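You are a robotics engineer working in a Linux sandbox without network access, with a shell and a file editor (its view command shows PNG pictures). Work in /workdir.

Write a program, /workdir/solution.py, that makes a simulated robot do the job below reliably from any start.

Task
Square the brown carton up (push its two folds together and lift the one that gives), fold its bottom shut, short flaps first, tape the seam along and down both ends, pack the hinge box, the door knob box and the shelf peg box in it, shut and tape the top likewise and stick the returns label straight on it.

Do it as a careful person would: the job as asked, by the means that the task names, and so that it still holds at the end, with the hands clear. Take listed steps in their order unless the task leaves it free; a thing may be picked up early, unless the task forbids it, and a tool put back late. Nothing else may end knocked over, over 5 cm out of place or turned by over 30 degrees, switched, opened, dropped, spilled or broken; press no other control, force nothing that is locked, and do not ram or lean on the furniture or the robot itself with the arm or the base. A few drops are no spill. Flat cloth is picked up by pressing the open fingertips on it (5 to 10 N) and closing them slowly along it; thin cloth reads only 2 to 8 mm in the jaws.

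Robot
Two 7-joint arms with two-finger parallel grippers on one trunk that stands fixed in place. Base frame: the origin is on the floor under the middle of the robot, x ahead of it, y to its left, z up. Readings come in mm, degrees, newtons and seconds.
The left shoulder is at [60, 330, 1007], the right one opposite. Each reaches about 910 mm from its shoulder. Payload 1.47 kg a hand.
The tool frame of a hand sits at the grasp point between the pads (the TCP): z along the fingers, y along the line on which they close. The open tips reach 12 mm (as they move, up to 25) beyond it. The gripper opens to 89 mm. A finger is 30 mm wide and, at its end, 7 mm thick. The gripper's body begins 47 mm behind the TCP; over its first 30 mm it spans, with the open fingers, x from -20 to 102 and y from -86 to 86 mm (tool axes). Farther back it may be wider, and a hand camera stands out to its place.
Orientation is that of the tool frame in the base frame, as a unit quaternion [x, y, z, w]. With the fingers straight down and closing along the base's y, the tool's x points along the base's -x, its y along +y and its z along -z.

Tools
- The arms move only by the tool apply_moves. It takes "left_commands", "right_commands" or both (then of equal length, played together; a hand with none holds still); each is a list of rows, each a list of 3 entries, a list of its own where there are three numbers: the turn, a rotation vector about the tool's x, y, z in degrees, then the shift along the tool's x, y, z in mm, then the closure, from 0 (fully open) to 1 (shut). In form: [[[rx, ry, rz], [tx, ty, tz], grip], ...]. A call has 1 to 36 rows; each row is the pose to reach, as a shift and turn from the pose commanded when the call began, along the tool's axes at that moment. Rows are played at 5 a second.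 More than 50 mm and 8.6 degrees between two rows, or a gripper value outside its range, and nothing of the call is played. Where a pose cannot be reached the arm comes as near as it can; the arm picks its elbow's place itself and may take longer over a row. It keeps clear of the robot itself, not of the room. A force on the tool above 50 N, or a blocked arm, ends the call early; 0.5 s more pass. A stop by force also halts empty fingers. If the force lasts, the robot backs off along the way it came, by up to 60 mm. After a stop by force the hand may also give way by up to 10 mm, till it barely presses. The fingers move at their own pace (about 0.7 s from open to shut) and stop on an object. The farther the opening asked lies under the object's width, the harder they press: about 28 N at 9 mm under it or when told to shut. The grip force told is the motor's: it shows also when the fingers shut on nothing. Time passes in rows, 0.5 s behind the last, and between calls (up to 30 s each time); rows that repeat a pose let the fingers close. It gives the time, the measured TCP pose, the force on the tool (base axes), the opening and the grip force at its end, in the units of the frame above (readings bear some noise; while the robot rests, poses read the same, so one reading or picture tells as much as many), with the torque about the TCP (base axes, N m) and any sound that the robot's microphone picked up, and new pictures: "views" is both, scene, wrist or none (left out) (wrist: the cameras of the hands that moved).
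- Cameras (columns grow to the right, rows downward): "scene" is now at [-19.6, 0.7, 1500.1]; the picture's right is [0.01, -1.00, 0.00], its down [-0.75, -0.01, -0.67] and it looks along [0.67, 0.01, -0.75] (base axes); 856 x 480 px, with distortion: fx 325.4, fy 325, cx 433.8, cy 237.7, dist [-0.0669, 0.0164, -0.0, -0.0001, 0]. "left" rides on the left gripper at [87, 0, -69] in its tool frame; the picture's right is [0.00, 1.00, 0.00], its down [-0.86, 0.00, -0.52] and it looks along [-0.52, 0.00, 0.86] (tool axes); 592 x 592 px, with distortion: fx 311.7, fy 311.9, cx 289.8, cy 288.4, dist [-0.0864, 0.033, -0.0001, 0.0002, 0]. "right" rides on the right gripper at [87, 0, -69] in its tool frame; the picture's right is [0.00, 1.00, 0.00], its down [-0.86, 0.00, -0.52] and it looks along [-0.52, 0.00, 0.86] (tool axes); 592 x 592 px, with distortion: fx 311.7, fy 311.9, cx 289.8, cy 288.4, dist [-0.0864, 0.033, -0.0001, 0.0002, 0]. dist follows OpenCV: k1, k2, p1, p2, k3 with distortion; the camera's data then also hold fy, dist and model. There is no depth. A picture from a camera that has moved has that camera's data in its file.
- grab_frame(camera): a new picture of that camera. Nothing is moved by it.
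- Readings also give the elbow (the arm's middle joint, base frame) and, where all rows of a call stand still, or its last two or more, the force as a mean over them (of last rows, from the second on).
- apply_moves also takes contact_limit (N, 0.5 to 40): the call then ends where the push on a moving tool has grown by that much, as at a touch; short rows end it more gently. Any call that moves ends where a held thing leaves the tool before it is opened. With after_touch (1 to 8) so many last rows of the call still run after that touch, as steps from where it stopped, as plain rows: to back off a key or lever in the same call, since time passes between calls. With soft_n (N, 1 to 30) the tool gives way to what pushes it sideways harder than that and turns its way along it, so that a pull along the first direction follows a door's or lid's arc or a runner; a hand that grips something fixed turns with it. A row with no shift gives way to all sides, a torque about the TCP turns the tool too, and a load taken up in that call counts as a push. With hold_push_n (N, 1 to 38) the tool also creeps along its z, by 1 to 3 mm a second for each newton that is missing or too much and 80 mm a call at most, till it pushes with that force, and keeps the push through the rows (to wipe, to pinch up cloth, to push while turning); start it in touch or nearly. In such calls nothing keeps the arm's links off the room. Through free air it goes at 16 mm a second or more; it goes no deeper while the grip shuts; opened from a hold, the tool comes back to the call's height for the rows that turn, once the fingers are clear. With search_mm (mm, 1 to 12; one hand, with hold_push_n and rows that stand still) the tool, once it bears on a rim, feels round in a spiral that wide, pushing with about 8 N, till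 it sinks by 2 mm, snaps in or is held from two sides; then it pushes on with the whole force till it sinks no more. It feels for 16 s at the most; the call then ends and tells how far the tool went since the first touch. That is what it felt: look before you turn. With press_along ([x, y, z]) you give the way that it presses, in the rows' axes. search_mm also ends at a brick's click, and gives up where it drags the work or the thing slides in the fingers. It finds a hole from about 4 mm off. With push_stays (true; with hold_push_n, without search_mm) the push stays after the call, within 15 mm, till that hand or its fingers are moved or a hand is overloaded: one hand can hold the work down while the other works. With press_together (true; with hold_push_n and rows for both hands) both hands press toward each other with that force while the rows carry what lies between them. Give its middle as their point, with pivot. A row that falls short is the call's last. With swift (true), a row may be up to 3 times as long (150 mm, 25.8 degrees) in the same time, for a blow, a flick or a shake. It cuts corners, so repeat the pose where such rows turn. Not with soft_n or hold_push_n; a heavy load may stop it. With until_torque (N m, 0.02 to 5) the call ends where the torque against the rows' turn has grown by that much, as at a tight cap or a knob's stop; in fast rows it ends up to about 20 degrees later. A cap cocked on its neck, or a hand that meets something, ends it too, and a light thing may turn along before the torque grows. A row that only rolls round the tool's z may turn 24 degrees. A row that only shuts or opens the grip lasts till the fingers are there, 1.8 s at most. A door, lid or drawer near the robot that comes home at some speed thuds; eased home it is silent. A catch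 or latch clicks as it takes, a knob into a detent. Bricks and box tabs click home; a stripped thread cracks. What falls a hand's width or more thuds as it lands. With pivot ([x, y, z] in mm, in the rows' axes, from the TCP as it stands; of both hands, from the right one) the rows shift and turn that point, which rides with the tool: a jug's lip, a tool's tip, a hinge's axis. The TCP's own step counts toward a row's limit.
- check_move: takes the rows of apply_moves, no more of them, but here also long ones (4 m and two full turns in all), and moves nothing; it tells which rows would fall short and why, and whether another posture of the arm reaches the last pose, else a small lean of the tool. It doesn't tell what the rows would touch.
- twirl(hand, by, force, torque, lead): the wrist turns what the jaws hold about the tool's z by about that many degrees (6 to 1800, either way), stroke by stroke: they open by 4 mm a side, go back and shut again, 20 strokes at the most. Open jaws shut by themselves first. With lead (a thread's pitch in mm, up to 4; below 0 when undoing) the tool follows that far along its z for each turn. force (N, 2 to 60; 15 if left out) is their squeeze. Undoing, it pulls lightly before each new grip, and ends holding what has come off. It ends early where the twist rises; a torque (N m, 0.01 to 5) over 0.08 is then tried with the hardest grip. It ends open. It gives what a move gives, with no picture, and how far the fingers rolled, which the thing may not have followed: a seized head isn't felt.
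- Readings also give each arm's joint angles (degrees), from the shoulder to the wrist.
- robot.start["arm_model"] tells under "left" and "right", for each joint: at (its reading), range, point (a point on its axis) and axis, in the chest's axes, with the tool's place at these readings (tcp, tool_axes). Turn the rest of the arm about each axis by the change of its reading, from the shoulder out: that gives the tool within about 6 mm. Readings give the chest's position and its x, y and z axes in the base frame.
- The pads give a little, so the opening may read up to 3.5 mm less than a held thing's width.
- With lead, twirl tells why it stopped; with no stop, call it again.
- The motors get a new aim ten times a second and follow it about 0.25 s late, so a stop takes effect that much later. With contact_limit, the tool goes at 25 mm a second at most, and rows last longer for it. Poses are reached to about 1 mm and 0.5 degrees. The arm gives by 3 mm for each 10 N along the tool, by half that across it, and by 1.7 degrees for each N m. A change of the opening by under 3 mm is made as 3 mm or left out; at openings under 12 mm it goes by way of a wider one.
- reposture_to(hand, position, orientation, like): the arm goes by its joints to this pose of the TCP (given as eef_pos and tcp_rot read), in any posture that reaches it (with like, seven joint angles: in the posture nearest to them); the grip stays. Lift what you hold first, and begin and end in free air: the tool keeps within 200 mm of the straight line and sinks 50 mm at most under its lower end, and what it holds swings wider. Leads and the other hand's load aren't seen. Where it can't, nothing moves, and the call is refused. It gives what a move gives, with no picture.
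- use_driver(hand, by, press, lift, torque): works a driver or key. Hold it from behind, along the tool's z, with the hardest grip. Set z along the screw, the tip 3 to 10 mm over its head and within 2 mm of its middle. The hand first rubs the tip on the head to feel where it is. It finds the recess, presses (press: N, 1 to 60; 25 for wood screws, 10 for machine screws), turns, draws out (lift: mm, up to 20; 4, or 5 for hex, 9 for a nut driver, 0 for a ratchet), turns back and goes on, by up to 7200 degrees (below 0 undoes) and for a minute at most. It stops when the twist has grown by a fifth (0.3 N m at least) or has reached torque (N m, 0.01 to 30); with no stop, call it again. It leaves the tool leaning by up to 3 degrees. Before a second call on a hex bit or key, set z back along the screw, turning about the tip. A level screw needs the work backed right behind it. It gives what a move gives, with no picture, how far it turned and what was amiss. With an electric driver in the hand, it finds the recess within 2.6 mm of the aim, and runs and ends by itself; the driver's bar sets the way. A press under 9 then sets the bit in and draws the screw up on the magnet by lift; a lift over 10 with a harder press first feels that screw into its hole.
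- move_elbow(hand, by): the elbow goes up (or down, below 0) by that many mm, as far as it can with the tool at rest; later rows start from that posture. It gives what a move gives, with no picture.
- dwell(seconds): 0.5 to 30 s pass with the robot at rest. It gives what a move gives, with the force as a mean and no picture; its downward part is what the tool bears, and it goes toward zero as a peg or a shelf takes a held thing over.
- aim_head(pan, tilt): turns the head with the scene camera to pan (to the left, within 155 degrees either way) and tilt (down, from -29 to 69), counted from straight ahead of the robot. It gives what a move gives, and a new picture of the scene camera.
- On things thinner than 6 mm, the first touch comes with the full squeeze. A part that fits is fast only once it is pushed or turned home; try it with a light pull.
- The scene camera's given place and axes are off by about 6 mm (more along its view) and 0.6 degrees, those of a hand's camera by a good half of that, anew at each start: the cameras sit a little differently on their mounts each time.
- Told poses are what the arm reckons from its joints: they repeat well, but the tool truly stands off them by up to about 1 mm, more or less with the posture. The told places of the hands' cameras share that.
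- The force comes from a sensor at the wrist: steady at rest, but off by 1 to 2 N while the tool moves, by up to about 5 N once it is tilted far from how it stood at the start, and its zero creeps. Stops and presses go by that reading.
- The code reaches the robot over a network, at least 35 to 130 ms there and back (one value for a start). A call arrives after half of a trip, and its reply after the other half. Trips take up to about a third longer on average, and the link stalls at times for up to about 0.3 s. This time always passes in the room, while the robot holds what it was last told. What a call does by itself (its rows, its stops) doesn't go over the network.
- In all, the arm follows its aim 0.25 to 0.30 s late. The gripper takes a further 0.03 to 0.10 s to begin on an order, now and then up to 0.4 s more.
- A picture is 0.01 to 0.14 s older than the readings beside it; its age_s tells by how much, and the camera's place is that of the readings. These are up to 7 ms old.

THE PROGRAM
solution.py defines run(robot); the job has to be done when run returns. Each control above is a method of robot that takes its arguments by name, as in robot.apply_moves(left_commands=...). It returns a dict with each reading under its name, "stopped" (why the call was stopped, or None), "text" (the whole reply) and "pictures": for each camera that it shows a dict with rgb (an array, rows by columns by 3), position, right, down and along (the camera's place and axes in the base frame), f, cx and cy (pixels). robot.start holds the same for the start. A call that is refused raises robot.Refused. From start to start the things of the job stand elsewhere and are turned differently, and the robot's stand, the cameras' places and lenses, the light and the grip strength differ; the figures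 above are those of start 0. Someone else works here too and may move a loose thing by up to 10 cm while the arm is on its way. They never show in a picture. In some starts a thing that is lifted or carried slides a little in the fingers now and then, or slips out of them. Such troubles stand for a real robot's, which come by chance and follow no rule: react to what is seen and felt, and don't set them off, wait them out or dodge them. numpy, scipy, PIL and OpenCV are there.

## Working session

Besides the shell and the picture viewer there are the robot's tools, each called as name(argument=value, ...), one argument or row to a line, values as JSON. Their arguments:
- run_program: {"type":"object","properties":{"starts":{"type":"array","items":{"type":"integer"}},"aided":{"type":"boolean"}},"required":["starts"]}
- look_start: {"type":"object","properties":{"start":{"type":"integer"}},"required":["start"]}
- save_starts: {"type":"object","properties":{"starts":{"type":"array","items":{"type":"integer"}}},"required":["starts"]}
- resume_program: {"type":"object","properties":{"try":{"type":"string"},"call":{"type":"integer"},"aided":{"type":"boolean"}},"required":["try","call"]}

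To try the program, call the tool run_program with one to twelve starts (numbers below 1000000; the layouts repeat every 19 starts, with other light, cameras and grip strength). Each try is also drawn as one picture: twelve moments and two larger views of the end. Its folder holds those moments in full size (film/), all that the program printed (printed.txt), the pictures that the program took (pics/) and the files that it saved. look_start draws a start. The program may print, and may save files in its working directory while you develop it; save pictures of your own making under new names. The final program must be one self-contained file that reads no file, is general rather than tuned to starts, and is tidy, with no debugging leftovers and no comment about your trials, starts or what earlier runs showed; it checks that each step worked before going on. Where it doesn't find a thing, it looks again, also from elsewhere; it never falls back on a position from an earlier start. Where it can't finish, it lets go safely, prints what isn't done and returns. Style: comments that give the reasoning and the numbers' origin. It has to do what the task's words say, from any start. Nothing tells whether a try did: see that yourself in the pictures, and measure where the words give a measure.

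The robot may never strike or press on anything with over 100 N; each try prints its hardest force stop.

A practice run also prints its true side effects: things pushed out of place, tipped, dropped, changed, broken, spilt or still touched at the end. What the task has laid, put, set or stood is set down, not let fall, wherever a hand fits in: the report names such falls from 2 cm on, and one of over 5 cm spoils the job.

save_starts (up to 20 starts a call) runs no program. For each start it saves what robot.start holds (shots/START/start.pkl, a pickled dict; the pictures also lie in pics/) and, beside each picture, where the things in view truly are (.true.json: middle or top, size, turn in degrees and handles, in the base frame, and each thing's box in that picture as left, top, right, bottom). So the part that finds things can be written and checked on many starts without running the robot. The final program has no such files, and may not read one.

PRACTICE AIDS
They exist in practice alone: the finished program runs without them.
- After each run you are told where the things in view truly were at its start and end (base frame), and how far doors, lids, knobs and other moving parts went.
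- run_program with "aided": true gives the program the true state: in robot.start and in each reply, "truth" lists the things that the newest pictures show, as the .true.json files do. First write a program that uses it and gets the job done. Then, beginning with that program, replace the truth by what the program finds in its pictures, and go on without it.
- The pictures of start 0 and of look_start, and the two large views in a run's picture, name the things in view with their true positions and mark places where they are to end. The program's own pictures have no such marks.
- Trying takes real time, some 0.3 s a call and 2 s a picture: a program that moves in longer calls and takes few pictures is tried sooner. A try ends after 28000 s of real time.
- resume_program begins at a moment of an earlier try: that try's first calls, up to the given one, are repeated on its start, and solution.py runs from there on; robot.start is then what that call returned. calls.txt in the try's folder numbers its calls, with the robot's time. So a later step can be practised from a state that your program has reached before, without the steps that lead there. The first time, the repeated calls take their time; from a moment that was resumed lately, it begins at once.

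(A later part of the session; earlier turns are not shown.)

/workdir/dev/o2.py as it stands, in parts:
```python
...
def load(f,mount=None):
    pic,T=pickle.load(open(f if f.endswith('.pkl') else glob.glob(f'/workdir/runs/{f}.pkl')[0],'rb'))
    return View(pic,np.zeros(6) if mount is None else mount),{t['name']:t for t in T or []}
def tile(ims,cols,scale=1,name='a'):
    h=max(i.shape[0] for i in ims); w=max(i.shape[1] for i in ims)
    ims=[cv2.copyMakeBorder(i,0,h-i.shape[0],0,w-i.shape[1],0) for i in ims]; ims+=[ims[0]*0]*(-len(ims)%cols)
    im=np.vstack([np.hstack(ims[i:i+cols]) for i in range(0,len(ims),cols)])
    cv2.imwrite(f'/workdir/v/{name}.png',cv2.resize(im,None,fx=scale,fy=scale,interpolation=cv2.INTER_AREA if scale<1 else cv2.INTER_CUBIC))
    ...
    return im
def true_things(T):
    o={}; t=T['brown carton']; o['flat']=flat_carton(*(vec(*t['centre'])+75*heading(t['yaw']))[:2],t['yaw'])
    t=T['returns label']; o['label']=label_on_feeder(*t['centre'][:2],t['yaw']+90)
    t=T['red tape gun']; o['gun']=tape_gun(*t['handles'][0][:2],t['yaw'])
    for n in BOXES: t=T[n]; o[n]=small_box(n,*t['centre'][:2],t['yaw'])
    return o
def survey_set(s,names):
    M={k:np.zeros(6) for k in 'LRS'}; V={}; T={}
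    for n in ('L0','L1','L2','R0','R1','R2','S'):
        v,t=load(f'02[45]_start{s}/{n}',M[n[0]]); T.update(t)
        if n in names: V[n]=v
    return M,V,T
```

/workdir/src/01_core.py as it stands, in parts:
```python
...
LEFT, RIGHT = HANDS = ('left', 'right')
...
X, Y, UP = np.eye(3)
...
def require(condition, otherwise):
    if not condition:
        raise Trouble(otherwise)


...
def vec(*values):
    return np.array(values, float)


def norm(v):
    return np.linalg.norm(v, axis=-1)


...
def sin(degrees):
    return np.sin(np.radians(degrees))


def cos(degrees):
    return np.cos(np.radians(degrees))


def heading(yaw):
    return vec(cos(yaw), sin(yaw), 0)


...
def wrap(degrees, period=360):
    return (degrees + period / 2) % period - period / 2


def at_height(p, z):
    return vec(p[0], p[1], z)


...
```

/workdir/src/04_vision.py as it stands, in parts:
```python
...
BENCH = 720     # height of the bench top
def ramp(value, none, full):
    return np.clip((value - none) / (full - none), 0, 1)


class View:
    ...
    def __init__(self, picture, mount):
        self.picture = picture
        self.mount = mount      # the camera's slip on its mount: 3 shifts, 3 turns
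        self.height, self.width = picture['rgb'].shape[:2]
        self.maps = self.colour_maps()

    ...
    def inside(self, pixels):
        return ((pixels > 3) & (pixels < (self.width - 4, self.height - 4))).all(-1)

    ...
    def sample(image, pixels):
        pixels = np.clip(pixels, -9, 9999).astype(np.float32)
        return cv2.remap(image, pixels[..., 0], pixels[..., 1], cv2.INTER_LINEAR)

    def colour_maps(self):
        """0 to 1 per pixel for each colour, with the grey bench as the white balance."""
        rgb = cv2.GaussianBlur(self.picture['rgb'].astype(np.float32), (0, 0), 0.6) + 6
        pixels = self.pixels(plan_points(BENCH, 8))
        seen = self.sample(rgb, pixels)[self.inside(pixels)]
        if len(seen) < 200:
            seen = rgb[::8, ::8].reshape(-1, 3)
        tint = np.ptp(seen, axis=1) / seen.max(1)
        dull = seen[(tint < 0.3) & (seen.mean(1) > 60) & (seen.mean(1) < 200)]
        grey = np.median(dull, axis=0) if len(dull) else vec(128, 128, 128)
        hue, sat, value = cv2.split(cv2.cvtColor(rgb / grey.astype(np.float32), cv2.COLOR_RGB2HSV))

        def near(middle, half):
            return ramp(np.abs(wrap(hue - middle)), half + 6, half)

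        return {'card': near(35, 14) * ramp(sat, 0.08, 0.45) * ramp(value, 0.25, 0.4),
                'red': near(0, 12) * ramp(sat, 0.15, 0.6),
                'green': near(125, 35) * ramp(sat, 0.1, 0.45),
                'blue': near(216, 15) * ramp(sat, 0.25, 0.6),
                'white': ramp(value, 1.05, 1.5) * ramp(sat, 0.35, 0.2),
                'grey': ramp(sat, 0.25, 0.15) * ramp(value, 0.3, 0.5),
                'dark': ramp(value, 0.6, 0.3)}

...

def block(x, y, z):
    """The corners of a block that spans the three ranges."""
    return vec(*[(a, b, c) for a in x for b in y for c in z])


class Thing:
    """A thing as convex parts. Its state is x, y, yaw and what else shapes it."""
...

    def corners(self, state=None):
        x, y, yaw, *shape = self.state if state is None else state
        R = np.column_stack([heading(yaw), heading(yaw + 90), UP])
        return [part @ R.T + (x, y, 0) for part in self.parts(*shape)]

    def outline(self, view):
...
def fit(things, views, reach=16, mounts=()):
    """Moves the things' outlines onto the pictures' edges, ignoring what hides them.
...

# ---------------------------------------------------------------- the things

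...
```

View /workdir/v/a.png

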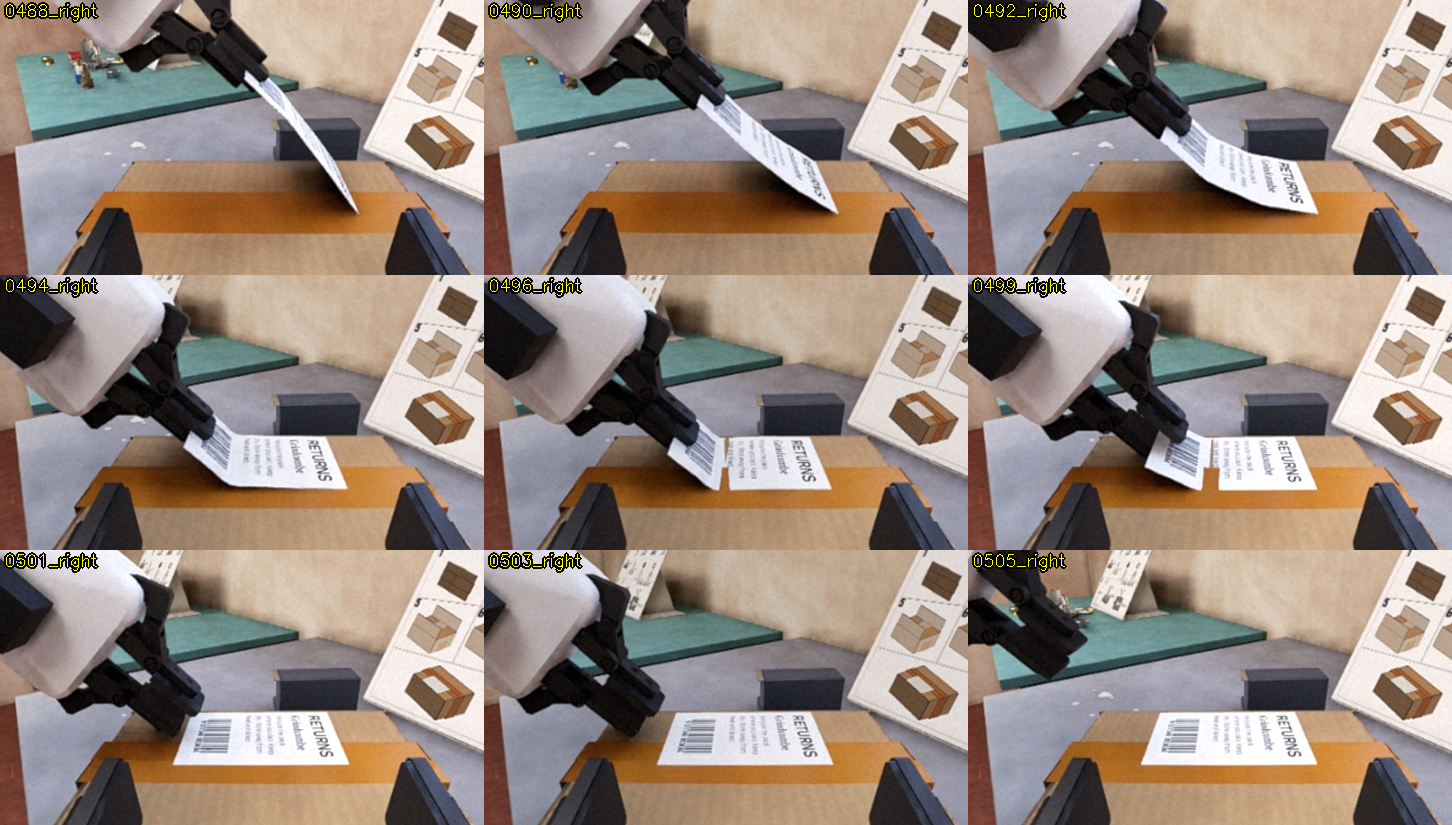

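```bash
cd /workdir; python3 - <<'E'
s=open('/workdir/src/04_vision.py').read()
s=s.replace('''        self.height, self.width = picture['rgb'].shape[:2]
''','''        rows, columns = picture['rgb'].shape[:2]
        # in a hand's square picture the gripper's own body fills the lowest sixth
        self.size = vec(columns, rows * (0.84 if rows == columns else 1))
''').replace("(pixels < (self.width - 4, self.height - 4))","(pixels < self.size - 4)")
a=s.index("        return {'card'"); b=s.index("def block(")
s=s[:a]+'''        return {'card': near(36, 13) * ramp(sat, 0.08, 0.45) * ramp(value, 0.25, 0.4),
                'tape': near(32, 14) * ramp(sat, 0.62, 0.78),
                'red': near(4, 13) * ramp(sat, 0.15, 0.5),
                'green': near(122, 35) * ramp(sat, 0.1, 0.33),
                'blue': near(217, 15) * ramp(sat, 0.22, 0.48),
                'white': ramp(value, 1.05, 1.5) * ramp(sat, 0.35, 0.2),
                'grey': ramp(sat, 0.25, 0.15) * ramp(value, 0.3, 0.5),
                'dark': ramp(value, 0.6, 0.3)}

    def shows(self, colour, points):
        """How much of a colour the picture has at these points in the room."""
        pixels = self.pixels(np.atleast_2d(points)[None] if np.ndim(points) < 3 else points)
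        return self.sample(self.maps[colour], pixels) * self.inside(pixels)


PLAN_CORNER, PLAN_SIZE, CELL = vec(330, -860), vec(640, 1360), 4    # what the arms can reach


def plan_points(z, cell=CELL):
    y, x = np.meshgrid(np.arange(0, PLAN_SIZE[1], cell), np.arange(0, PLAN_SIZE[0], cell))
    return np.stack([x + PLAN_CORNER[0], y + PLAN_CORNER[1], np.full_like(x, z)], -1)


def raster(parts, corner=PLAN_CORNER, size=PLAN_SIZE):
    """1 in the plan's cells that lie under one of the convex parts."""
    image = np.zeros((size // CELL).astype(int), np.uint8)
    for part in parts:
        cells = np.round((part[:, :2] - corner) / CELL).astype(np.int32)
        cv2.fillConvexPoly(image, cv2.convexHull(cells[:, ::-1].copy()), 1)
    return image


def overhead(views, colour, z):
    """A colour's map on the level z, as the mean of the views whose fingers hide it not."""
    points, total, count = plan_points(z), 0, 0
    for view in views:
        clear = view.inside(view.pixels(points)) - view.shows('dark', points)
        total, count = total + clear * view.shows(colour, points), count + clear
    return total / np.maximum(count, 0.5)


'''+s[b:]
s=s.replace('''    def corners(self, state=None):
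        x, y, yaw, *shape = self.state if state is None else state
        R = np.column_stack([heading(yaw), heading(yaw + 90), UP])
        return [part @ R.T + (x, y, 0) for part in self.parts(*shape)]
''','''    def at(self, along, across, z):
        return self.place + along * self.along + across * self.across + z * UP

    def put(self, parts):
        """Parts given in its own frame, where they are in the room."""
        return [self.place + part @ (self.along, self.across, UP) for part in parts]

    def corners(self):
        return self.put(self.parts(*self.state[3:]))

    def moved(self, x, y, yaw, *shape):
        state = (x, y, yaw, *shape, *self.state[3 + len(shape):])
        return Thing(self.parts, self.colours, state, self.doubt)
''')
a=s.index("# ---------------------------------------------------------------- the things")
s=s[:a]+'''def best_fit(guesses, views, reach=16):
    for guess in guesses:
        fit([guess], views, reach)
    return max(guesses, key=lambda guess: guess.match)


def search(thing, views, taken):
    """Finds a low thing anywhere: where its colour best fills its shape and ends round it."""
    level = np.vstack(thing.corners())[:, 2].max()
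    seen = overhead(views, thing.colours[0], level) * (1 - raster(taken))
    peaks = []
    for yaw in range(-180, 180, 10):
        shape = raster(thing.moved(0, 0, yaw).corners(), vec(-248, -248), vec(500, 500))
        ring = cv2.dilate(shape, np.ones((9, 9))) - shape
        score = cv2.filter2D(seen, -1, shape / shape.sum() - ring / ring.sum(),
                             borderType=cv2.BORDER_CONSTANT)
        cell = np.unravel_index(score.argmax(), score.shape)
        peaks.append((score.max(), *(PLAN_CORNER + CELL * vec(*cell)), yaw))
    return best_fit([thing.moved(*peak[1:]) for peak in sorted(peaks)[-3:]], views)


def bench_edge(views):
    """The x at which the grey bench begins."""
    greyness = np.percentile(overhead(views, 'grey', BENCH), 60, axis=1)
    return PLAN_CORNER[0] + CELL * np.argmax(greyness > 0.5)


# ---------------------------------------------------------------- the things
# Their sizes are measured on the things themselves.

LONG, SHORT, FLAP = 220, 150, 75        # the carton's walls from fold to fold, and its flaps
FLAT_HALF, TUBE_HALF = 187, 126.5       # flat: middle to fold, middle to the flaps' edges
# The long flaps' hinges while it stands on its top flaps, and once it is turned over;
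# the short flaps' hinges lie 3 lower, and the shut flaps' face 2 higher.
BOTTOM_RIM, TOP_RIM = BENCH + 177, BENCH + 103
BOXES = {'hinge box': ('blue', 100, 52, 36), 'door knob box': ('green', 70, 45, 38),
         'shelf peg box': ('red', 65, 42, 30)}
LABEL_LENGTH, LABEL_WIDTH, FEEDER_TOP = 114, 76, BENCH + 75
FEEDER = [block((-57, 57), (-38, 38), (FEEDER_TOP,)), block((-34, 84), (-55, 55), (BENCH,))]
HANDLE_HEIGHT = BENCH + 29
ROLLER = vec(235, -34, 0)               # in the gun's frame, from the handle's middle


def disc(x, y, z, radius):
    return vec(*[vec(x, y, z) + radius * heading(a) for a in range(0, 360, 15)])


GUN = [block((-58, 72), (-11, 11), (BENCH,)), disc(130, 27, BENCH, 56),
       block((60, 250), (-50, 0), (BENCH,))]


def flat_carton():
    """Its yaw runs from the fold beside the upper short wall to the other fold."""
    parts = [block((-FLAT_HALF, FLAT_HALF), (-50, 50), (1, 10)),
             block((-33, 183), (-TUBE_HALF, TUBE_HALF), (9, 13)),
             block((-183, 33), (-TUBE_HALF, TUBE_HALF), (0, 4)),
             block((-183, -39), (-124, 124), (4, 10)), block((39, 183), (-124, 124), (2, 8))]
    return Thing(lambda: [part + BENCH * UP for part in parts], ['card'], (0, 0, 0), (20, 20, 8))


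def lying_tube(place, yaw, skew):
    """Its place is the middle of the long wall that it lies on."""
    def parts(skew):
        wall = vec(cos(skew), 0, sin(skew))
        return [block((-LONG / 2 - 2, LONG / 2 + 2), (-TUBE_HALF, TUBE_HALF), (-2, SHORT + 3))
                @ (X, Y, wall) + (BENCH + 4) * UP]
    return Thing(parts, ['card'], (*place[:2], yaw, skew), (20, 20, 8, 15))


def standing_carton(rim, place, yaw, skew=90, flaps=(0, 0, 0, 0)):
    """Its yaw runs along the seam, away from the robot. The upper flaps are the near and far
    short ones, then the left and right long ones; at 0 they stand up, at 90 they are shut."""
    def parts(skew, *flaps):
        short, end, card = heading(skew), heading(skew - 90), 4 / max(sin(skew), 0.3)
        walls = block(vec(-1, 1) * (LONG / 2 + card), vec(-1, 1) * (SHORT / 2 + card), (BENCH, rim))
        hinges = [(side * 112 * X + (rim - 3) * UP, side * end, 72 * short) for side in (-1, 1)]
        hinges += [(side * 77 * short + rim * UP, side * Y, 108 * X) for side in (1, -1)]
        return [walls @ (X, short, UP)] + [
            hinge + block((-1, 1), (0, FLAP), (-2, 2))
            @ (half, UP * cos(fold) - out * sin(fold), out * cos(fold) + UP * sin(fold))
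            for (hinge, out, half), fold in zip(hinges, flaps)]
    return Thing(parts, ['card'], (*place[:2], yaw, skew, *flaps), (20, 20, 8, 6, 12, 12, 12, 12))


def small_box(name, floor=BENCH):
    colour, length, width, height = BOXES[name]
    body = block((-length / 2, length / 2), (-width / 2, width / 2), (floor, floor + height))
    return Thing(lambda: [body], [colour, 'white'], (0, 0, 0), (15, 15, 20))


def label_sheet(z):
    sheet = block((-LABEL_LENGTH / 2, LABEL_LENGTH / 2), (-LABEL_WIDTH / 2, LABEL_WIDTH / 2), (z,))
    return Thing(lambda: [sheet], ['white'], (0, 0, 0), (15, 15, 10))


def tape_gun():
    """Its red parts: the handle, whose middle is its place, and the roll's hub."""
    handle = block((-57.5, 72), (-10, 10), (HANDLE_HEIGHT - 15, HANDLE_HEIGHT + 15))
    hub = disc(130, 27, HANDLE_HEIGHT + 25.5, 36.5)
    return Thing(lambda: [handle, hub], ['red'], (0, 0, 0), (15, 15, 8))
'''
open('/workdir/src/04_vision.py','w').write(s)
s=open('/workdir/dev/o2.py').read()
a=s.index("def true_things"); b=s.index("def survey_set")
s=s[:a]+'''def true_things(T):
    o={}; t=T['brown carton']; o['flat']=flat_carton().moved(*(vec(*t['centre'])+75*heading(t['yaw']))[:2],t['yaw'])
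    t=T['returns label']; o['label']=label_sheet(FEEDER_TOP).moved(*t['centre'][:2],wrap(t['yaw']+90,180))
    t=T['red tape gun']; o['gun']=tape_gun().moved(*t['handles'][0][:2],t['yaw'])
    for n in BOXES: t=T[n]; o[n]=small_box(n).moved(*t['centre'][:2],t['yaw'])
    return o
'''+s[b:]
s=s.replace("""    pic,T=pickle.load(open(f if f.endswith('.pkl') else glob.glob(f'/workdir/runs/{f}.pkl')[0],'rb'))
""","""    f=f if f.endswith('.pkl') else glob.glob(f'/workdir/runs/{f}.pkl')[0]
    pic,T=pickle.load(open(f,'rb'))
    if 'rgb' not in pic: pic['rgb']=cv2.imread(f[:-3]+'png')[:,:,::-1].copy()
""")
open('/workdir/dev/o2.py','w').write(s)
E
cat > /tmp/a.py <<'E'
exec(open('/workdir/dev/o2.py').read())
for s in range(19,38):
    t0=time.time()
    M,V,T=survey_set(s,'L0 L1 L2 R0 R1 R2 S'.split()); views=list(V.values()); true=true_things(T)
    edge=bench_edge(views); taken=[block((0,edge+12),(-900,900),(0,))]; found={}
    for n,t in (('gun',tape_gun()),('flat',flat_carton()),('label',label_sheet(FEEDER_TOP)),*[(n,small_box(n)) for n in BOXES]):
        found[n]=f=search(t,views,taken); taken+=f.put(GUN) if n=='gun' else f.corners()
    fit(list(found.values()),views,12,[(M['L'],(2.5,)*3+(.25,)*3),(M['R'],(2.5,)*3+(.25,)*3),(M['S'],(4,4,7,.5,.5,.5))])
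    f=found['flat']
    slot=[max(sum(v.shows('dark',vec(*[f.at(sg*a,t,BENCH+10) for t in (-110,-90,-70,70,90,110)])).mean() for v in views) for a in range(29,46)) for sg in (-1,1)]
    if abs(wrap(f.yaw-true['flat'].yaw))>90: slot=slot[::-1]
    print(s,int(edge),*[f"{n[:4]} {norm(f.place-true[n].place):.1f},{wrap(f.yaw-true[n].yaw,180):.1f},{f.match:.2f}" for n,f in found.items()],np.round(slot,1),f'{time.time()-t0:.0f}s')
E
python3 /tmp/a.py
```

```text
19 450 gun 1.5,-0.2,0.84 flat 3.1,-0.3,0.58 labe 1.4,-0.5,1.00 hing 0.2,-0.1,0.73 door 0.8,-0.1,0.80 shel 381.0,18.3,0.39 [2.6 0.3] 2s
20 450 gun 1.9,0.1,0.83 flat 0.7,0.4,0.61 labe 1.0,-0.3,0.96 hing 1.0,-0.9,0.72 door 0.2,-1.8,0.76 shel 292.8,-4.6,0.39 [1.2 0. ] 3s
21 450 gun 1.2,0.1,0.88 flat 0.2,-0.0,0.68 labe 0.6,-0.5,1.00 hing 1.8,0.8,0.51 door 0.8,0.0,0.70 shel 183.1,-82.9,0.36 [3.2 0.5] 2sTraceback (most recent call last):
  File "/tmp/a.py", line 4, in <module>
    M,V,T=survey_set(s,'L0 L1 L2 R0 R1 R2 S'.split()); views=list(V.values()); true=true_things(T)
                                                                                    ~~~~~~~~~~~^^^
  File "<string>", line 26, in true_things
KeyError: 'red tape gun'
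```

```bash
cd /workdir; cat > /tmp/b.py <<'E'
exec(open('/workdir/dev/o2.py').read())
ims=[]
for s in (19,22):
    M,V,T=survey_set(s,'L0 L1 L2 R0 R1 R2 S'.split()); views=list(V.values()); print(list(T))
    for c,z in (('red',750),('card',730)):
        ims.append(cv2.cvtColor((overhead(views,c,z)[::-1,::-1]*255).astype(np.uint8),cv2.COLOR_GRAY2BGR))
    ims.append(cv2.resize(V['S'].picture['rgb'][100:340,150:660,::-1],(340,160)))
tile(ims,3,1.4)
E
python3 /tmp/b.py
```

```text
['brown carton', 'hinge box', 'brown carton inside', 'door knob box', 'shelf peg box', 'returns label', 'brown carton back bottom flap', 'brown carton back wall', 'brown carton back top flap', 'red tape gun', 'brown carton front bottom flap', 'label feeder', 'brown carton left bottom flap', 'brown carton left wall', 'brown carton front top flap']
['brown carton', 'hinge box', 'brown carton inside', 'door knob box', 'shelf peg box', 'returns label', 'brown carton back bottom flap', 'brown carton back wall', 'brown carton front bottom flap', 'brown carton back top flap', 'brown carton left bottom flap', 'brown carton left wall', 'brown carton front top flap', 'brown carton left top flap']
```

View /workdir/v/a.png

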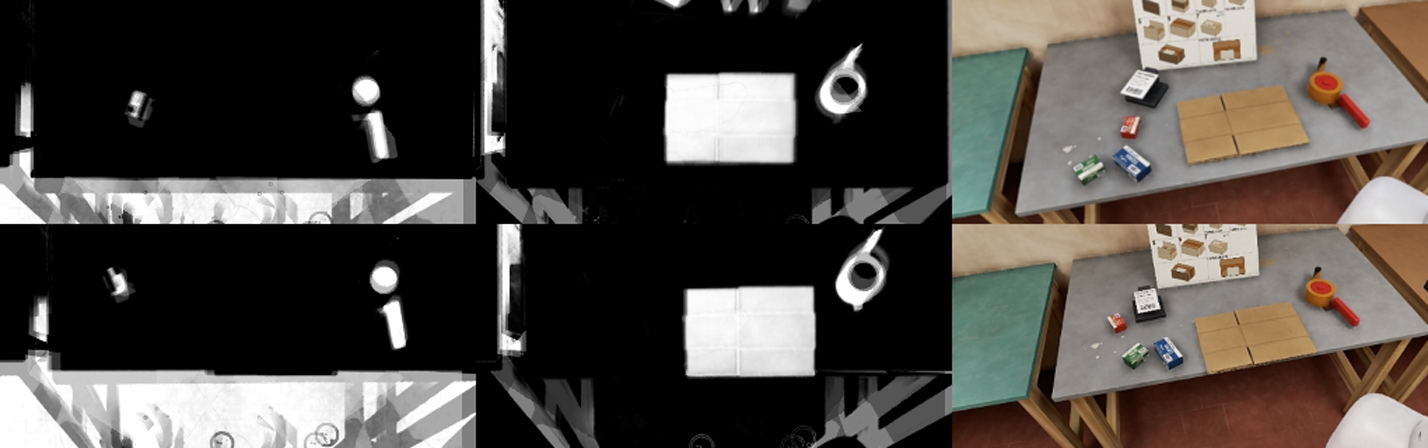

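```bash
cd /workdir; python3 - <<'E'
s=open('/workdir/src/04_vision.py').read()
s=s.replace("def search(thing, views, taken):","def search(thing, views, bench, taken):").replace("* (1 - raster(taken))","* (raster([bench]) > raster(taken))")
a=s.index("def bench_edge"); b=s.index("# ---------------------------------------------------------------- the things")
s=s[:a]+'''def bench_top(views):
    """Points that span the largest grey patch, kept off its rim, where the red floor shows."""
    grey = cv2.erode((overhead(views, 'grey', BENCH) > 0.6).astype(np.uint8), np.ones((7, 7)))
    count, patches, stats, _ = cv2.connectedComponentsWithStats(grey)
    require(count > 1, 'the bench is not in view')
    return plan_points(BENCH)[patches == 1 + stats[1:, cv2.CC_STAT_AREA].argmax()]


'''+s[b:]
open('/workdir/src/04_vision.py','w').write(s)
s=open('/workdir/dev/o2.py').read()
s=s.replace("t=T['red tape gun']; o['gun']=tape_gun().moved(*t['handles'][0][:2],t['yaw'])","t=T.get('red tape gun',{'handles':[[0,0]],'yaw':0}); o['gun']=tape_gun().moved(*t['handles'][0][:2],t['yaw'])")
open('/workdir/dev/o2.py','w').write(s)
E
sed -i 's/edge=bench_edge(views); taken=.*; found/bench=bench_top(views); edge=bench[:,0].min()-12; taken=[]; found/; s/search(t,views,taken)/search(t,views,bench,taken)/' /tmp/a.py
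cat >> /tmp/a.py <<'E'
    pickle.dump(({n:t.state for n,t in found.items()},bench,M),open(f'/workdir/dev/lay{s-19}.pkl','wb'))
E
python3 /tmp/a.py
```

```text
19 450 gun 1.4,-0.2,0.84 flat 3.0,-0.3,0.58 labe 1.5,-0.5,1.00 hing 0.1,-0.1,0.73 door 0.9,-0.0,0.80 shel 1.2,0.1,0.90 [2.5 0.3] 3s
20 446 gun 1.8,0.1,0.83 flat 0.8,0.3,0.61 labe 0.9,-0.3,0.97 hing 0.9,-0.8,0.74 door 0.4,-1.8,0.75 shel 0.9,0.6,0.91 [1.1 0. ] 3s
21 446 gun 1.2,0.1,0.88 flat 0.2,-0.0,0.68 labe 0.6,-0.5,1.00 hing 1.8,0.8,0.51 door 0.8,0.0,0.71 shel 858.0,-72.6,0.22 [3.2 0.5] 3s
22 550 gun 924.8,10.1,0.88 flat 2.6,0.6,0.74 labe 3.6,0.4,1.00 hing 3.0,0.7,0.41 door 1.7,-1.2,0.69 shel 2.1,-0.8,0.81 [1.8 0. ] 3s
23 398 gun 2.6,-0.0,0.91 flat 2.6,-0.3,0.82 labe 1.5,-0.0,0.94 hing 1.2,-0.3,0.78 door 1.0,-0.8,0.82 shel 0.9,0.1,0.87 [4.9 0.3] 3s
24 502 gun 1.0,0.1,0.87 flat 1.3,0.4,0.79 labe 1.9,-0.3,1.00 hing 0.6,-0.2,0.54 door 1.6,-0.7,0.75 shel 2.5,-0.8,0.86 [3.5 0. ] 2s
25 398 gun 1.8,0.0,0.83 flat 0.4,-0.3,0.52 labe 1.4,-0.2,1.00 hing 0.9,0.1,0.61 door 0.5,-0.1,0.77 shel 1.7,0.5,0.82 [4.6 0.5] 3s
26 446 gun 2.6,0.1,0.84 flat 1.8,0.0,0.79 labe 0.7,-0.4,1.00 hing 3.1,1.5,0.66 door 0.2,-1.4,0.69 shel 1.4,1.0,0.80 [3.5 0. ] 3s
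27 402 gun 2.0,-0.2,0.84 flat 1.0,0.4,0.77 labe 1.0,0.4,0.91 hing 0.6,-0.5,0.61 door 2.1,-3.5,0.51 shel 1.1,0.6,0.87 [3.4 0. ] 3s
28 494 gun 0.9,0.1,0.83 flat 1.6,-0.3,0.66 labe 1.2,0.2,1.00 hing 1.0,-2.4,0.65 door 0.5,0.4,0.79 shel 1.1,0.6,0.84 [2.3 0. ] 3s
29 446 gun 2.0,-0.1,0.89 flat 0.5,0.3,0.84 labe 291.9,-85.5,0.20 hing 2.3,-1.1,0.64 door 0.8,-0.9,0.66 shel 0.4,0.3,0.94 [1.7 0. ] 3s
30 394 gun 1.8,0.2,0.83 flat 2.4,0.6,0.70 labe 1.2,-0.3,0.94 hing 3.0,0.2,0.63 door 1.5,-2.0,0.66 shel 1.1,0.3,0.87 [1.8 0. ] 3s
31 442 gun 1.1,0.2,0.89 flat 2.0,-0.6,0.62 labe 0.1,0.4,0.99 hing 1.0,-0.3,0.64 door 0.7,-0.4,0.73 shel 1.3,-1.6,0.63 [2.6 0.3] 3s
32 398 gun 1.3,-0.1,0.79 flat 0.7,0.3,0.65 labe 0.2,0.3,0.91 hing 1.5,2.2,0.55 door 0.9,2.1,0.67 shel 0.8,-0.3,0.91 [0.7 0.2] 3s
33 446 gun 2.9,0.1,0.84 flat 2.8,-0.6,0.49 labe 2.3,0.0,1.00 hing 2.0,1.2,0.60 door 2.3,0.7,0.73 shel 1.8,0.1,0.90 [2. 0.] 3s
34 446 gun 2.2,0.1,0.83 flat 2.3,-0.2,0.64 labe 1.9,0.4,0.87 hing 1.8,1.1,0.66 door 2.2,0.2,0.77 shel 2.3,0.9,0.97 [2.8 0. ] 3s
35 502 gun 3.1,-0.2,0.85 flat 1.2,0.3,0.74 labe 1.3,0.1,1.00 hing 2.5,0.4,0.40 door 1.0,-0.7,0.68 shel 0.4,-0.5,0.94 [2.3 0. ] 3s
36 398 gun 1.7,0.0,0.87 flat 0.6,0.2,0.69 labe 0.8,0.0,0.99 hing 2.3,1.6,0.62 door 0.4,-1.0,0.70 shel 0.9,-1.4,0.68 [3.3 0.5] 3s
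37 402 gun 2.5,-0.0,0.87 flat 0.9,0.2,0.81 labe 0.4,0.4,0.94 hing 1.4,-0.6,0.64 door 1.1,-1.5,0.67 shel 0.8,0.5,0.74 [3.6 1. ] 3s
```

```bash
cd /workdir; cat > /tmp/b.py <<'E'
exec(open('/workdir/dev/o2.py').read())
ims=[]
for s,c,z in ((21,'red',750),(29,'white',795)):
    M,V,T=survey_set(s,'L0 L1 L2 R0 R1 R2 S'.split()); views=list(V.values())
    im=cv2.cvtColor((overhead(views,c,z)*255).astype(np.uint8),cv2.COLOR_GRAY2BGR); im[...,0]|=raster([bench_top(views)])*120
    ims.append(cv2.resize(im[::-1,::-1],None,fx=1.5,fy=1.5))
    ims.append(V['S'].picture['rgb'][100:340,150:660,::-1]); ims.append(V['L0'].picture['rgb'][120:360,40:550,::-1])
tile(ims,3,1)
E
python3 /tmp/b.py
```

```text
(no output)
```

View /workdir/v/a.png

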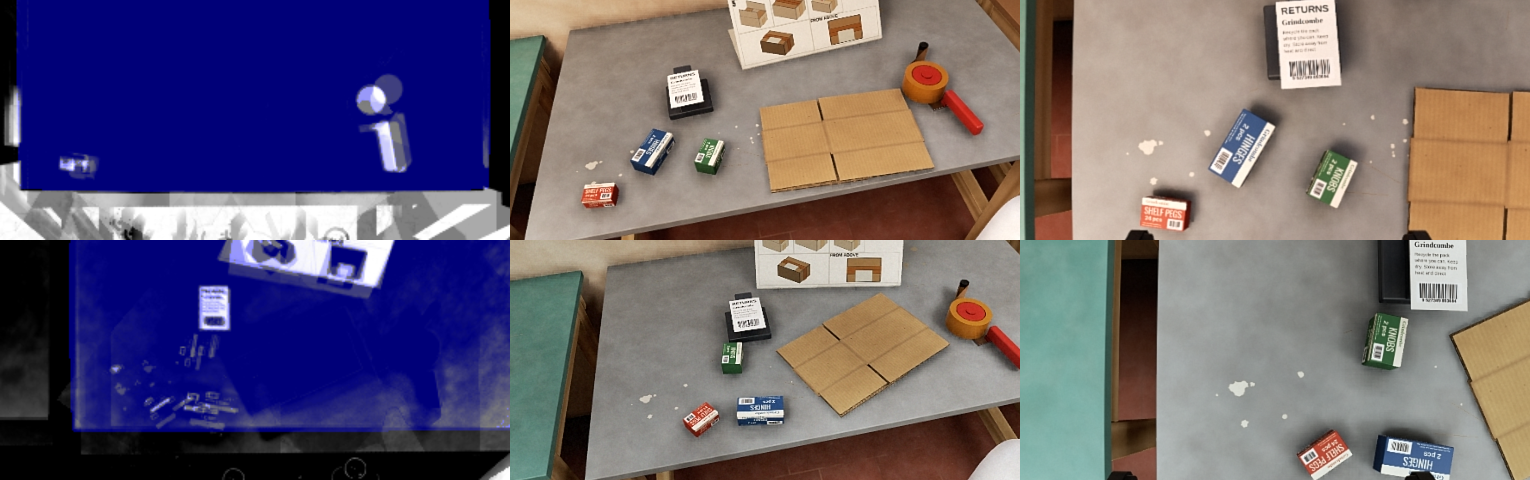

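```bash
cd /workdir; python3 - <<'E'
s=open('/workdir/src/04_vision.py').read()
a=s.index("    peaks = []\n"); b=s.index("def bench_top")
s=s[:a]+'''    yaws, scores, guesses = range(-180, 180, 10), [], []
    for yaw in yaws:
        shape = raster(thing.moved(0, 0, yaw).corners(), vec(-248, -248), vec(500, 500))
        ring = cv2.dilate(shape, np.ones((9, 9))) - shape
        scores.append(cv2.filter2D(seen, -1, shape / shape.sum() - ring / ring.sum(),
                                   borderType=cv2.BORDER_CONSTANT))
    scores, points = np.array(scores), plan_points(0)
    for _ in range(5):      # look-alikes, such as the white leaflet, lose on their outlines
        index, *cell = np.unravel_index(scores.argmax(), scores.shape)
        guesses.append(thing.moved(*points[tuple(cell)][:2], yaws[index]))
        scores[:, norm(points - guesses[-1].place) < 70] = -1
    return best_fit(guesses, views)


'''+s[b:]
open('/workdir/src/04_vision.py','w').write(s)
E
sed -i 's/for n,f in found.items()\],np/for n,f in found.items() if norm(f.place-true[n].place)>3 or f.match<.5],np/' /tmp/a.py; python3 /tmp/a.py | tr '\n' ';'
python3 - <<'E'
import pickle,numpy as np
np.set_printoptions(precision=0,suppress=True,linewidth=200)
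print()
for s in range(19):
    F,b,M=pickle.load(open(f'/workdir/dev/lay{s}.pkl','rb')); F['label'][2]=(F['label'][2]+90)%180-90
    print(s,'edge',b[:,0].min()-12,'ymax',b[:,1].max()+12,*[f'{k[:4]}{v}' for k,v in F.items()][:3])
E
```

```text
19 450 [3.3 0.3] 3s;20 446 [1.7 0. ] 3s;21 446 [3.2 0.5] 3s;22 550 gun 924.8,10.1,0.88 labe 3.6,0.4,1.00 hing 2.9,0.7,0.41 [1.8 0. ] 3s;23 398 [4.9 0.3] 3s;24 502 [3.5 0. ] 3s;25 398 [4.7 0.5] 3s;26 446 hing 3.1,1.5,0.66 [3.5 0. ] 3s;27 402 [3.4 0. ] 3s;28 494 [3.6 0. ] 3s;29 446 [1.9 0. ] 3s;30 394 [1.8 0. ] 3s;31 442 [2.7 0.3] 3s;32 398 [0.7 0.2] 3s;33 446 gun 3.0,0.1,0.84 [2.5 0. ] 3s;34 446 [3. 0.] 4s;35 502 gun 3.1,-0.2,0.85 hing 2.5,0.4,0.40 [2.3 0. ] 4s;36 398 [3.3 0.5] 4s;37 402 [3.6 1. ] 4s;
0 edge 450.0 ymax 424.0 gun[ 571. -589.   10.] flat[ 628. -231.  -90.] labe[791.  58. -32.]
1 edge 446.0 ymax 424.0 gun[ 573. -587.   10.] flat[ 676. -297.  -96.] labe[698. 101. -15.]
2 edge 446.0 ymax 464.0 gun[ 572. -538.   10.] flat[ 588. -239.  -93.] labe[761. 106.   4.]
3 edge 550.0 ymax 372.0 gun[ 672. -635.   10.] flat[ 658. -286.  -89.] labe[837.  51.   4.]
4 edge 398.0 ymax 508.0 gun[ 521. -490.   10.] flat[650. -71. -79.] labe[703. 213.  -2.]
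5 edge 502.0 ymax 368.0 gun[ 622. -639.   10.] flat[ 664. -210.  -88.] labe[825.  37. -24.]
6 edge 398.0 ymax 460.0 gun[ 522. -539.   10.] flat[ 579. -180.  -90.] labe[702. 129.  -0.]
7 edge 446.0 ymax 432.0 gun[ 573. -586.   10.] flat[ 651. -205.  -66.] labe[747. 106.  -5.]
8 edge 402.0 ymax 320.0 gun[ 523. -687.   10.] flat[ 683. -259.  -97.] labe[713.   8.  21.]
9 edge 494.0 ymax 420.0 gun[ 623. -589.   10.] flat[ 662. -254.  -89.] labe[791.  66.  10.]
10 edge 446.0 ymax 324.0 gun[ 572. -687.   10.] flat[ 676. -346.  -66.] labe[788. -73.  -1.]
11 edge 394.0 ymax 364.0 gun[ 525. -639.   10.] flat[ 567. -294.  -83.] labe[709.  53.   2.]
12 edge 442.0 ymax 472.0 gun[ 572. -538.   10.] flat[ 627. -224.  -87.] labe[764. 102. -21.]
13 edge 398.0 ymax 376.0 gun[ 523. -638.   10.] flat[ 566. -296.  -65.] labe[723.  14.   0.]
14 edge 446.0 ymax 420.0 gun[ 575. -587.   10.] flat[ 560. -265.  -92.] labe[786.   2.  32.]
15 edge 446.0 ymax 372.0 gun[ 572. -637.   10.] flat[ 627. -290.  -87.] labe[658.  11.  14.]
16 edge 502.0 ymax 368.0 gun[ 621. -637.   10.] flat[ 640. -326.  -83.] labe[829.  46.  22.]
17 edge 398.0 ymax 476.0 gun[ 521. -539.   10.] flat[ 565. -205.  -94.] labe[702. 130.   0.]
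18 edge 402.0 ymax 476.0 gun[ 523. -537.   10.] flat[ 635. -231.  -14.] labe[694.  58. -24.]
```

```bash
cd /workdir; cat > src/05_plan.py <<'E'


# ---------------------------------------------------------------- where to work

def patch(along, across):
    return block(along, across, (0,))


def room_round(parts):
    """For each cell of the plan, its distance from the parts; below 0 inside them."""
    filled = raster(parts)
    return CELL * (cv2.distanceTransform(1 - filled, cv2.DIST_L2, 5)
                   - cv2.distanceTransform(filled, cv2.DIST_L2, 5))


def least(room, parts, places=np.zeros((1, 3))):
    """The least value of a plan under the parts, for each of the places that they are moved to."""
    corner = np.vstack(parts).min(0)[:2]
    cells = np.argwhere(raster(parts, corner, vec(900, 900))[::2, ::2]) * 2
    cells = cells + ((places[:, None, :2] + corner - PLAN_CORNER) / CELL).round().astype(int)
    cells = np.clip(cells, 0, np.array(room.shape) - 1)
    return room[cells[..., 0], cells[..., 1]].min(1)


class Site(Thing):
    """The room that a step takes on the bench, about the thing that it works on."""
    MARGIN = 25

    def __init__(self, room, stand, reach):
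        super().__init__(lambda: room, [], (0, 0, 0), ())
        self.stand = stand      # what has to lie on the bench
        self.reach = reach      # hand -> where it has to get, and how far from its shoulder that may be

    def choose(self, wish, yaws, obstacles, bench, arms):
        """Takes the pose nearest to the wish (x, y, yaw) that leaves it room and is in reach."""
        room, off_bench = room_round(obstacles), room_round([bench])
        offsets = np.arange(-240, 241, 12)
        places = vec(*[(wish[0] + x, wish[1] + y, 0) for x in offsets for y in offsets])
        choices = []
        for yaw in yaws:
            self.state[:] = 0, 0, yaw
            lack = (np.maximum(0, self.MARGIN - least(room, self.corners(), places))
                    + np.maximum(0, -least(-off_bench, self.put([self.stand]), places)))
            for hand, (along, across, limit) in self.reach.items():
                span = places + self.at(along, across, 0) - at_height(arms[hand].shoulder, 0)
                lack += np.maximum(0, norm(span) - limit)
            cost = 20 * lack + norm(places[:, :2] - wish[:2]) + 2 * abs(wrap(yaw - wish[2]))
            choices.append((cost.min(), *places[cost.argmin(), :2], yaw))
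        self.state[:] = min(choices)[1:]
        return self


def squaring_site():
    """The flat carton, a hand at each fold, and the left hand coming for its near flap."""
    return Site([patch((-FLAT_HALF, FLAT_HALF), (-TUBE_HALF, TUBE_HALF)),
                 patch((-245, -FLAT_HALF), (-100, 25)), patch((FLAT_HALF, 250), (-20, 20)),
                 patch((-230, 0), (-280, -120))],
                patch((-200, 200), (-40, 40)), {LEFT: (-200, 0, 725), RIGHT: (200, 0, 715)})


def shearing_site():
    """The standing carton, its far wall held while the near one swings from side to side."""
    far = patch((-115, 115), (79, 79))
    swings = [np.vstack([far, far - (SHORT + 8) * heading(skew)]) for skew in (35, 65, 90, 115, 145)]
    return Site(swings, patch((-110, 110), (-55, 79)), {LEFT: (-80, 77, 750), RIGHT: (200, 0, 650)})


def taping_site():
    """The standing carton, and the gun's nose beyond both ends of its seam."""
    return Site([patch((-120, 120), (-90, 90)), patch((-260, 170), (-35, 35))],
                patch((-65, 65), (-45, 45)), {LEFT: (-60, 30, 720)})


def packing_site():
    """The carton as it turns over, the left hand beside it, and that hand's reach into it."""
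    return Site([patch((-150, 150), (-80, 80)), patch((-30, 30), (80, 170))],
                patch((-85, 85), (-70, 70)), {LEFT: (33, 6, 725)})


def parking_site():
    """A small box, and the open fingers on either side of it."""
    return Site([patch((-50, 50), (-30, 30)), patch((-15, 15), (-65, 65))],
                patch((-60, 60), (-40, 40)), {LEFT: (0, 0, 690)})
E
cat > /tmp/b.py <<'E'
exec(open('/workdir/dev/o2.py').read())
ims=[]
for s in range(19):
    t0=time.time()
    F,bench,M=pickle.load(open(f'/workdir/dev/lay{s}.pkl','rb')); F['label'][2]=wrap(F['label'][2],180)
    if abs(wrap(F['flat'][2]+60))>90: F['flat'][2]=wrap(F['flat'][2]+180)
    label=label_sheet(795).moved(*F['label']); gun=tape_gun().moved(*F['gun']); flat=flat_carton().moved(*F['flat'])
    fixed=label.put(FEEDER)+gun.put(GUN); boxes=[small_box(n).moved(*F[n]) for n in BOXES]
    sq=squaring_site().choose(flat.state,[y for y in flat.yaw+np.arange(-180,180,6) if -100<y<-50],fixed,bench,ARM)
    sh=shearing_site().choose((605,-170,-80),range(-90,-59,5),fixed,bench,ARM)
    ta=taping_site().choose((605,-170,-35),[-35],fixed+label.put([patch((-210,-100),(-55,55))]),bench,ARM)
    pa=packing_site().choose((590,-130,0),[0],fixed,bench,ARM)
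    zones=sq.corners()+sh.corners()+ta.corners()[:1]+pa.corners(); room=room_round(zones); rf=room_round(fixed)
    way=[n[:4] for n,b in zip(BOXES,boxes) if least(room,b.corners())[0]<15]
    print(s,'sq',(sq.state-flat.state).round(),'sh',sh.state.round(),'ta',ta.state[:2],'pa',pa.state[:2],'clear',[int(least(rf,x.corners())[0]) for x in (sq,sh,ta,pa)],way,'fing',min(int(least(room_round(label.put(FEEDER)),b.put([patch((-15,15),(-70,70))]))[0]) for b in boxes),min(int(least(room_round(label.corners()),b.corners())[0]) for b in boxes),f'{time.time()-t0:.1f}')
    im=np.full((170,340,3),255,np.uint8)
    def dr(parts,col):
        for p in parts: cv2.polylines(im,[cv2.convexHull(np.column_stack([(500-p[:,1])/4,(1000-p[:,0])/4]).astype(np.int32))],True,col,1)
    dr([bench],(200,200,200)); dr(fixed,(0,0,0)); [dr(b.corners(),(0,160,0)) for b in boxes]; dr(flat.corners()[:3],(150,200,230)); dr(sq.corners(),(0,100,200)); dr(sh.corners()[::2],(255,150,150)); dr(ta.corners(),(200,0,200)); dr(pa.corners(),(0,0,255))
    cv2.putText(im,str(s),(4,18),0,.6,(0,0,0),2); ims.append(im)
tile(ims,4,1)
E
python3 /tmp/b.py
```

```text
0 sq [-12.   0.   0.] sh [ 605. -170.  -80.] ta [ 605. -170.] pa [ 590. -130.] clear [31, 84, 143, 65] [] fing 52 35 0.6
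1 sq [-48.  48.   0.] sh [ 605. -170.  -80.] ta [ 605. -170.] pa [ 590. -130.] clear [25, 64, 119, 37] ['door'] fing -19 32 0.6
2 sq [-12.  12.   6.] sh [ 605. -170.  -80.] ta [ 605. -170.] pa [ 590. -130.] clear [28, 39, 126, 93] ['door'] fing 72 39 0.6
3 sq [-12.   0.   0.] sh [ 641. -146.  -80.] ta [ 641. -170.] pa [626. -94.] clear [61, 90, 135, 23] ['hing', 'door'] fing -12 51 0.6
4 sq [-12. -12.   0.] sh [ 605. -170.  -60.] ta [ 605. -170.] pa [ 590. -130.] clear [30, 28, 72, 133] ['hing', 'door'] fing 55 44 0.5
5 sq [-12. -12.   0.] sh [ 605. -170.  -80.] ta [ 605. -170.] pa [ 602. -118.] clear [28, 119, 143, 43] ['hing'] fing -4 37 0.6
6 sq [-12.   0.   0.] sh [ 605. -170.  -85.] ta [ 605. -170.] pa [ 590. -130.] clear [28, 26, 120, 61] ['hing'] fing 54 36 0.5
7 sq [0. 0. 0.] sh [ 605. -170.  -80.] ta [ 605. -170.] pa [ 590. -130.] clear [46, 83, 154, 75] ['hing'] fing -8 5 0.5
8 sq [-24. -24.  18.] sh [ 593. -182.  -80.] ta [ 533. -254.] pa [ 554. -166.] clear [28, 28, 158, 28] ['door', 'shel'] fing 67 87 0.6
9 sq [-12.   0.   0.] sh [ 605. -170.  -80.] ta [ 593. -170.] pa [ 602. -118.] clear [26, 105, 150, 43] [] fing 87 75 0.5
10 sq [-12.  12.   0.] sh [ 605. -170.  -80.] ta [ 545. -242.] pa [ 554. -130.] clear [26, 56, 122, 32] ['hing', 'door', 'shel'] fing 20 4 0.5
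11 sq [-12.   0.  -6.] sh [ 605. -170.  -80.] ta [ 605. -182.] pa [ 590. -130.] clear [25, 36, 96, 35] ['hing', 'door', 'shel'] fing 4 34 0.6
12 sq [-12.  24.  -6.] sh [ 605. -170.  -80.] ta [ 605. -170.] pa [ 590. -130.] clear [31, 39, 125, 95] ['hing'] fing -12 16 0.6
13 sq [ 0.  0. 12.] sh [ 593. -170.  -80.] ta [ 629. -206.] pa [ 566. -154.] clear [36, 28, 81, 36] ['hing'] fing -4 64 0.5
14 sq [0. 0. 0.] sh [ 605. -170.  -80.] ta [ 545. -230.] pa [ 578. -130.] clear [28, 75, 128, 25] [] fing 128 124 0.6
15 sq [-36. -24.   0.] sh [ 557. -206.  -80.] ta [ 581. -254.] pa [ 542. -166.] clear [26, 31, 103, 29] ['hing'] fing -5 32 0.6
16 sq [-12.   0.  -6.] sh [ 605. -170.  -80.] ta [ 593. -182.] pa [ 602. -118.] clear [28, 131, 161, 49] ['hing'] fing 54 47 0.5
17 sq [0. 0. 0.] sh [ 605. -170.  -85.] ta [ 605. -170.] pa [ 590. -130.] clear [29, 29, 120, 61] [] fing 32 40 0.6
18 sq [-36.  36. -42.] sh [ 605. -158.  -80.] ta [ 605. -170.] pa [ 578. -130.] clear [25, 25, 87, 26] ['door'] fing 23 11 0.6
```

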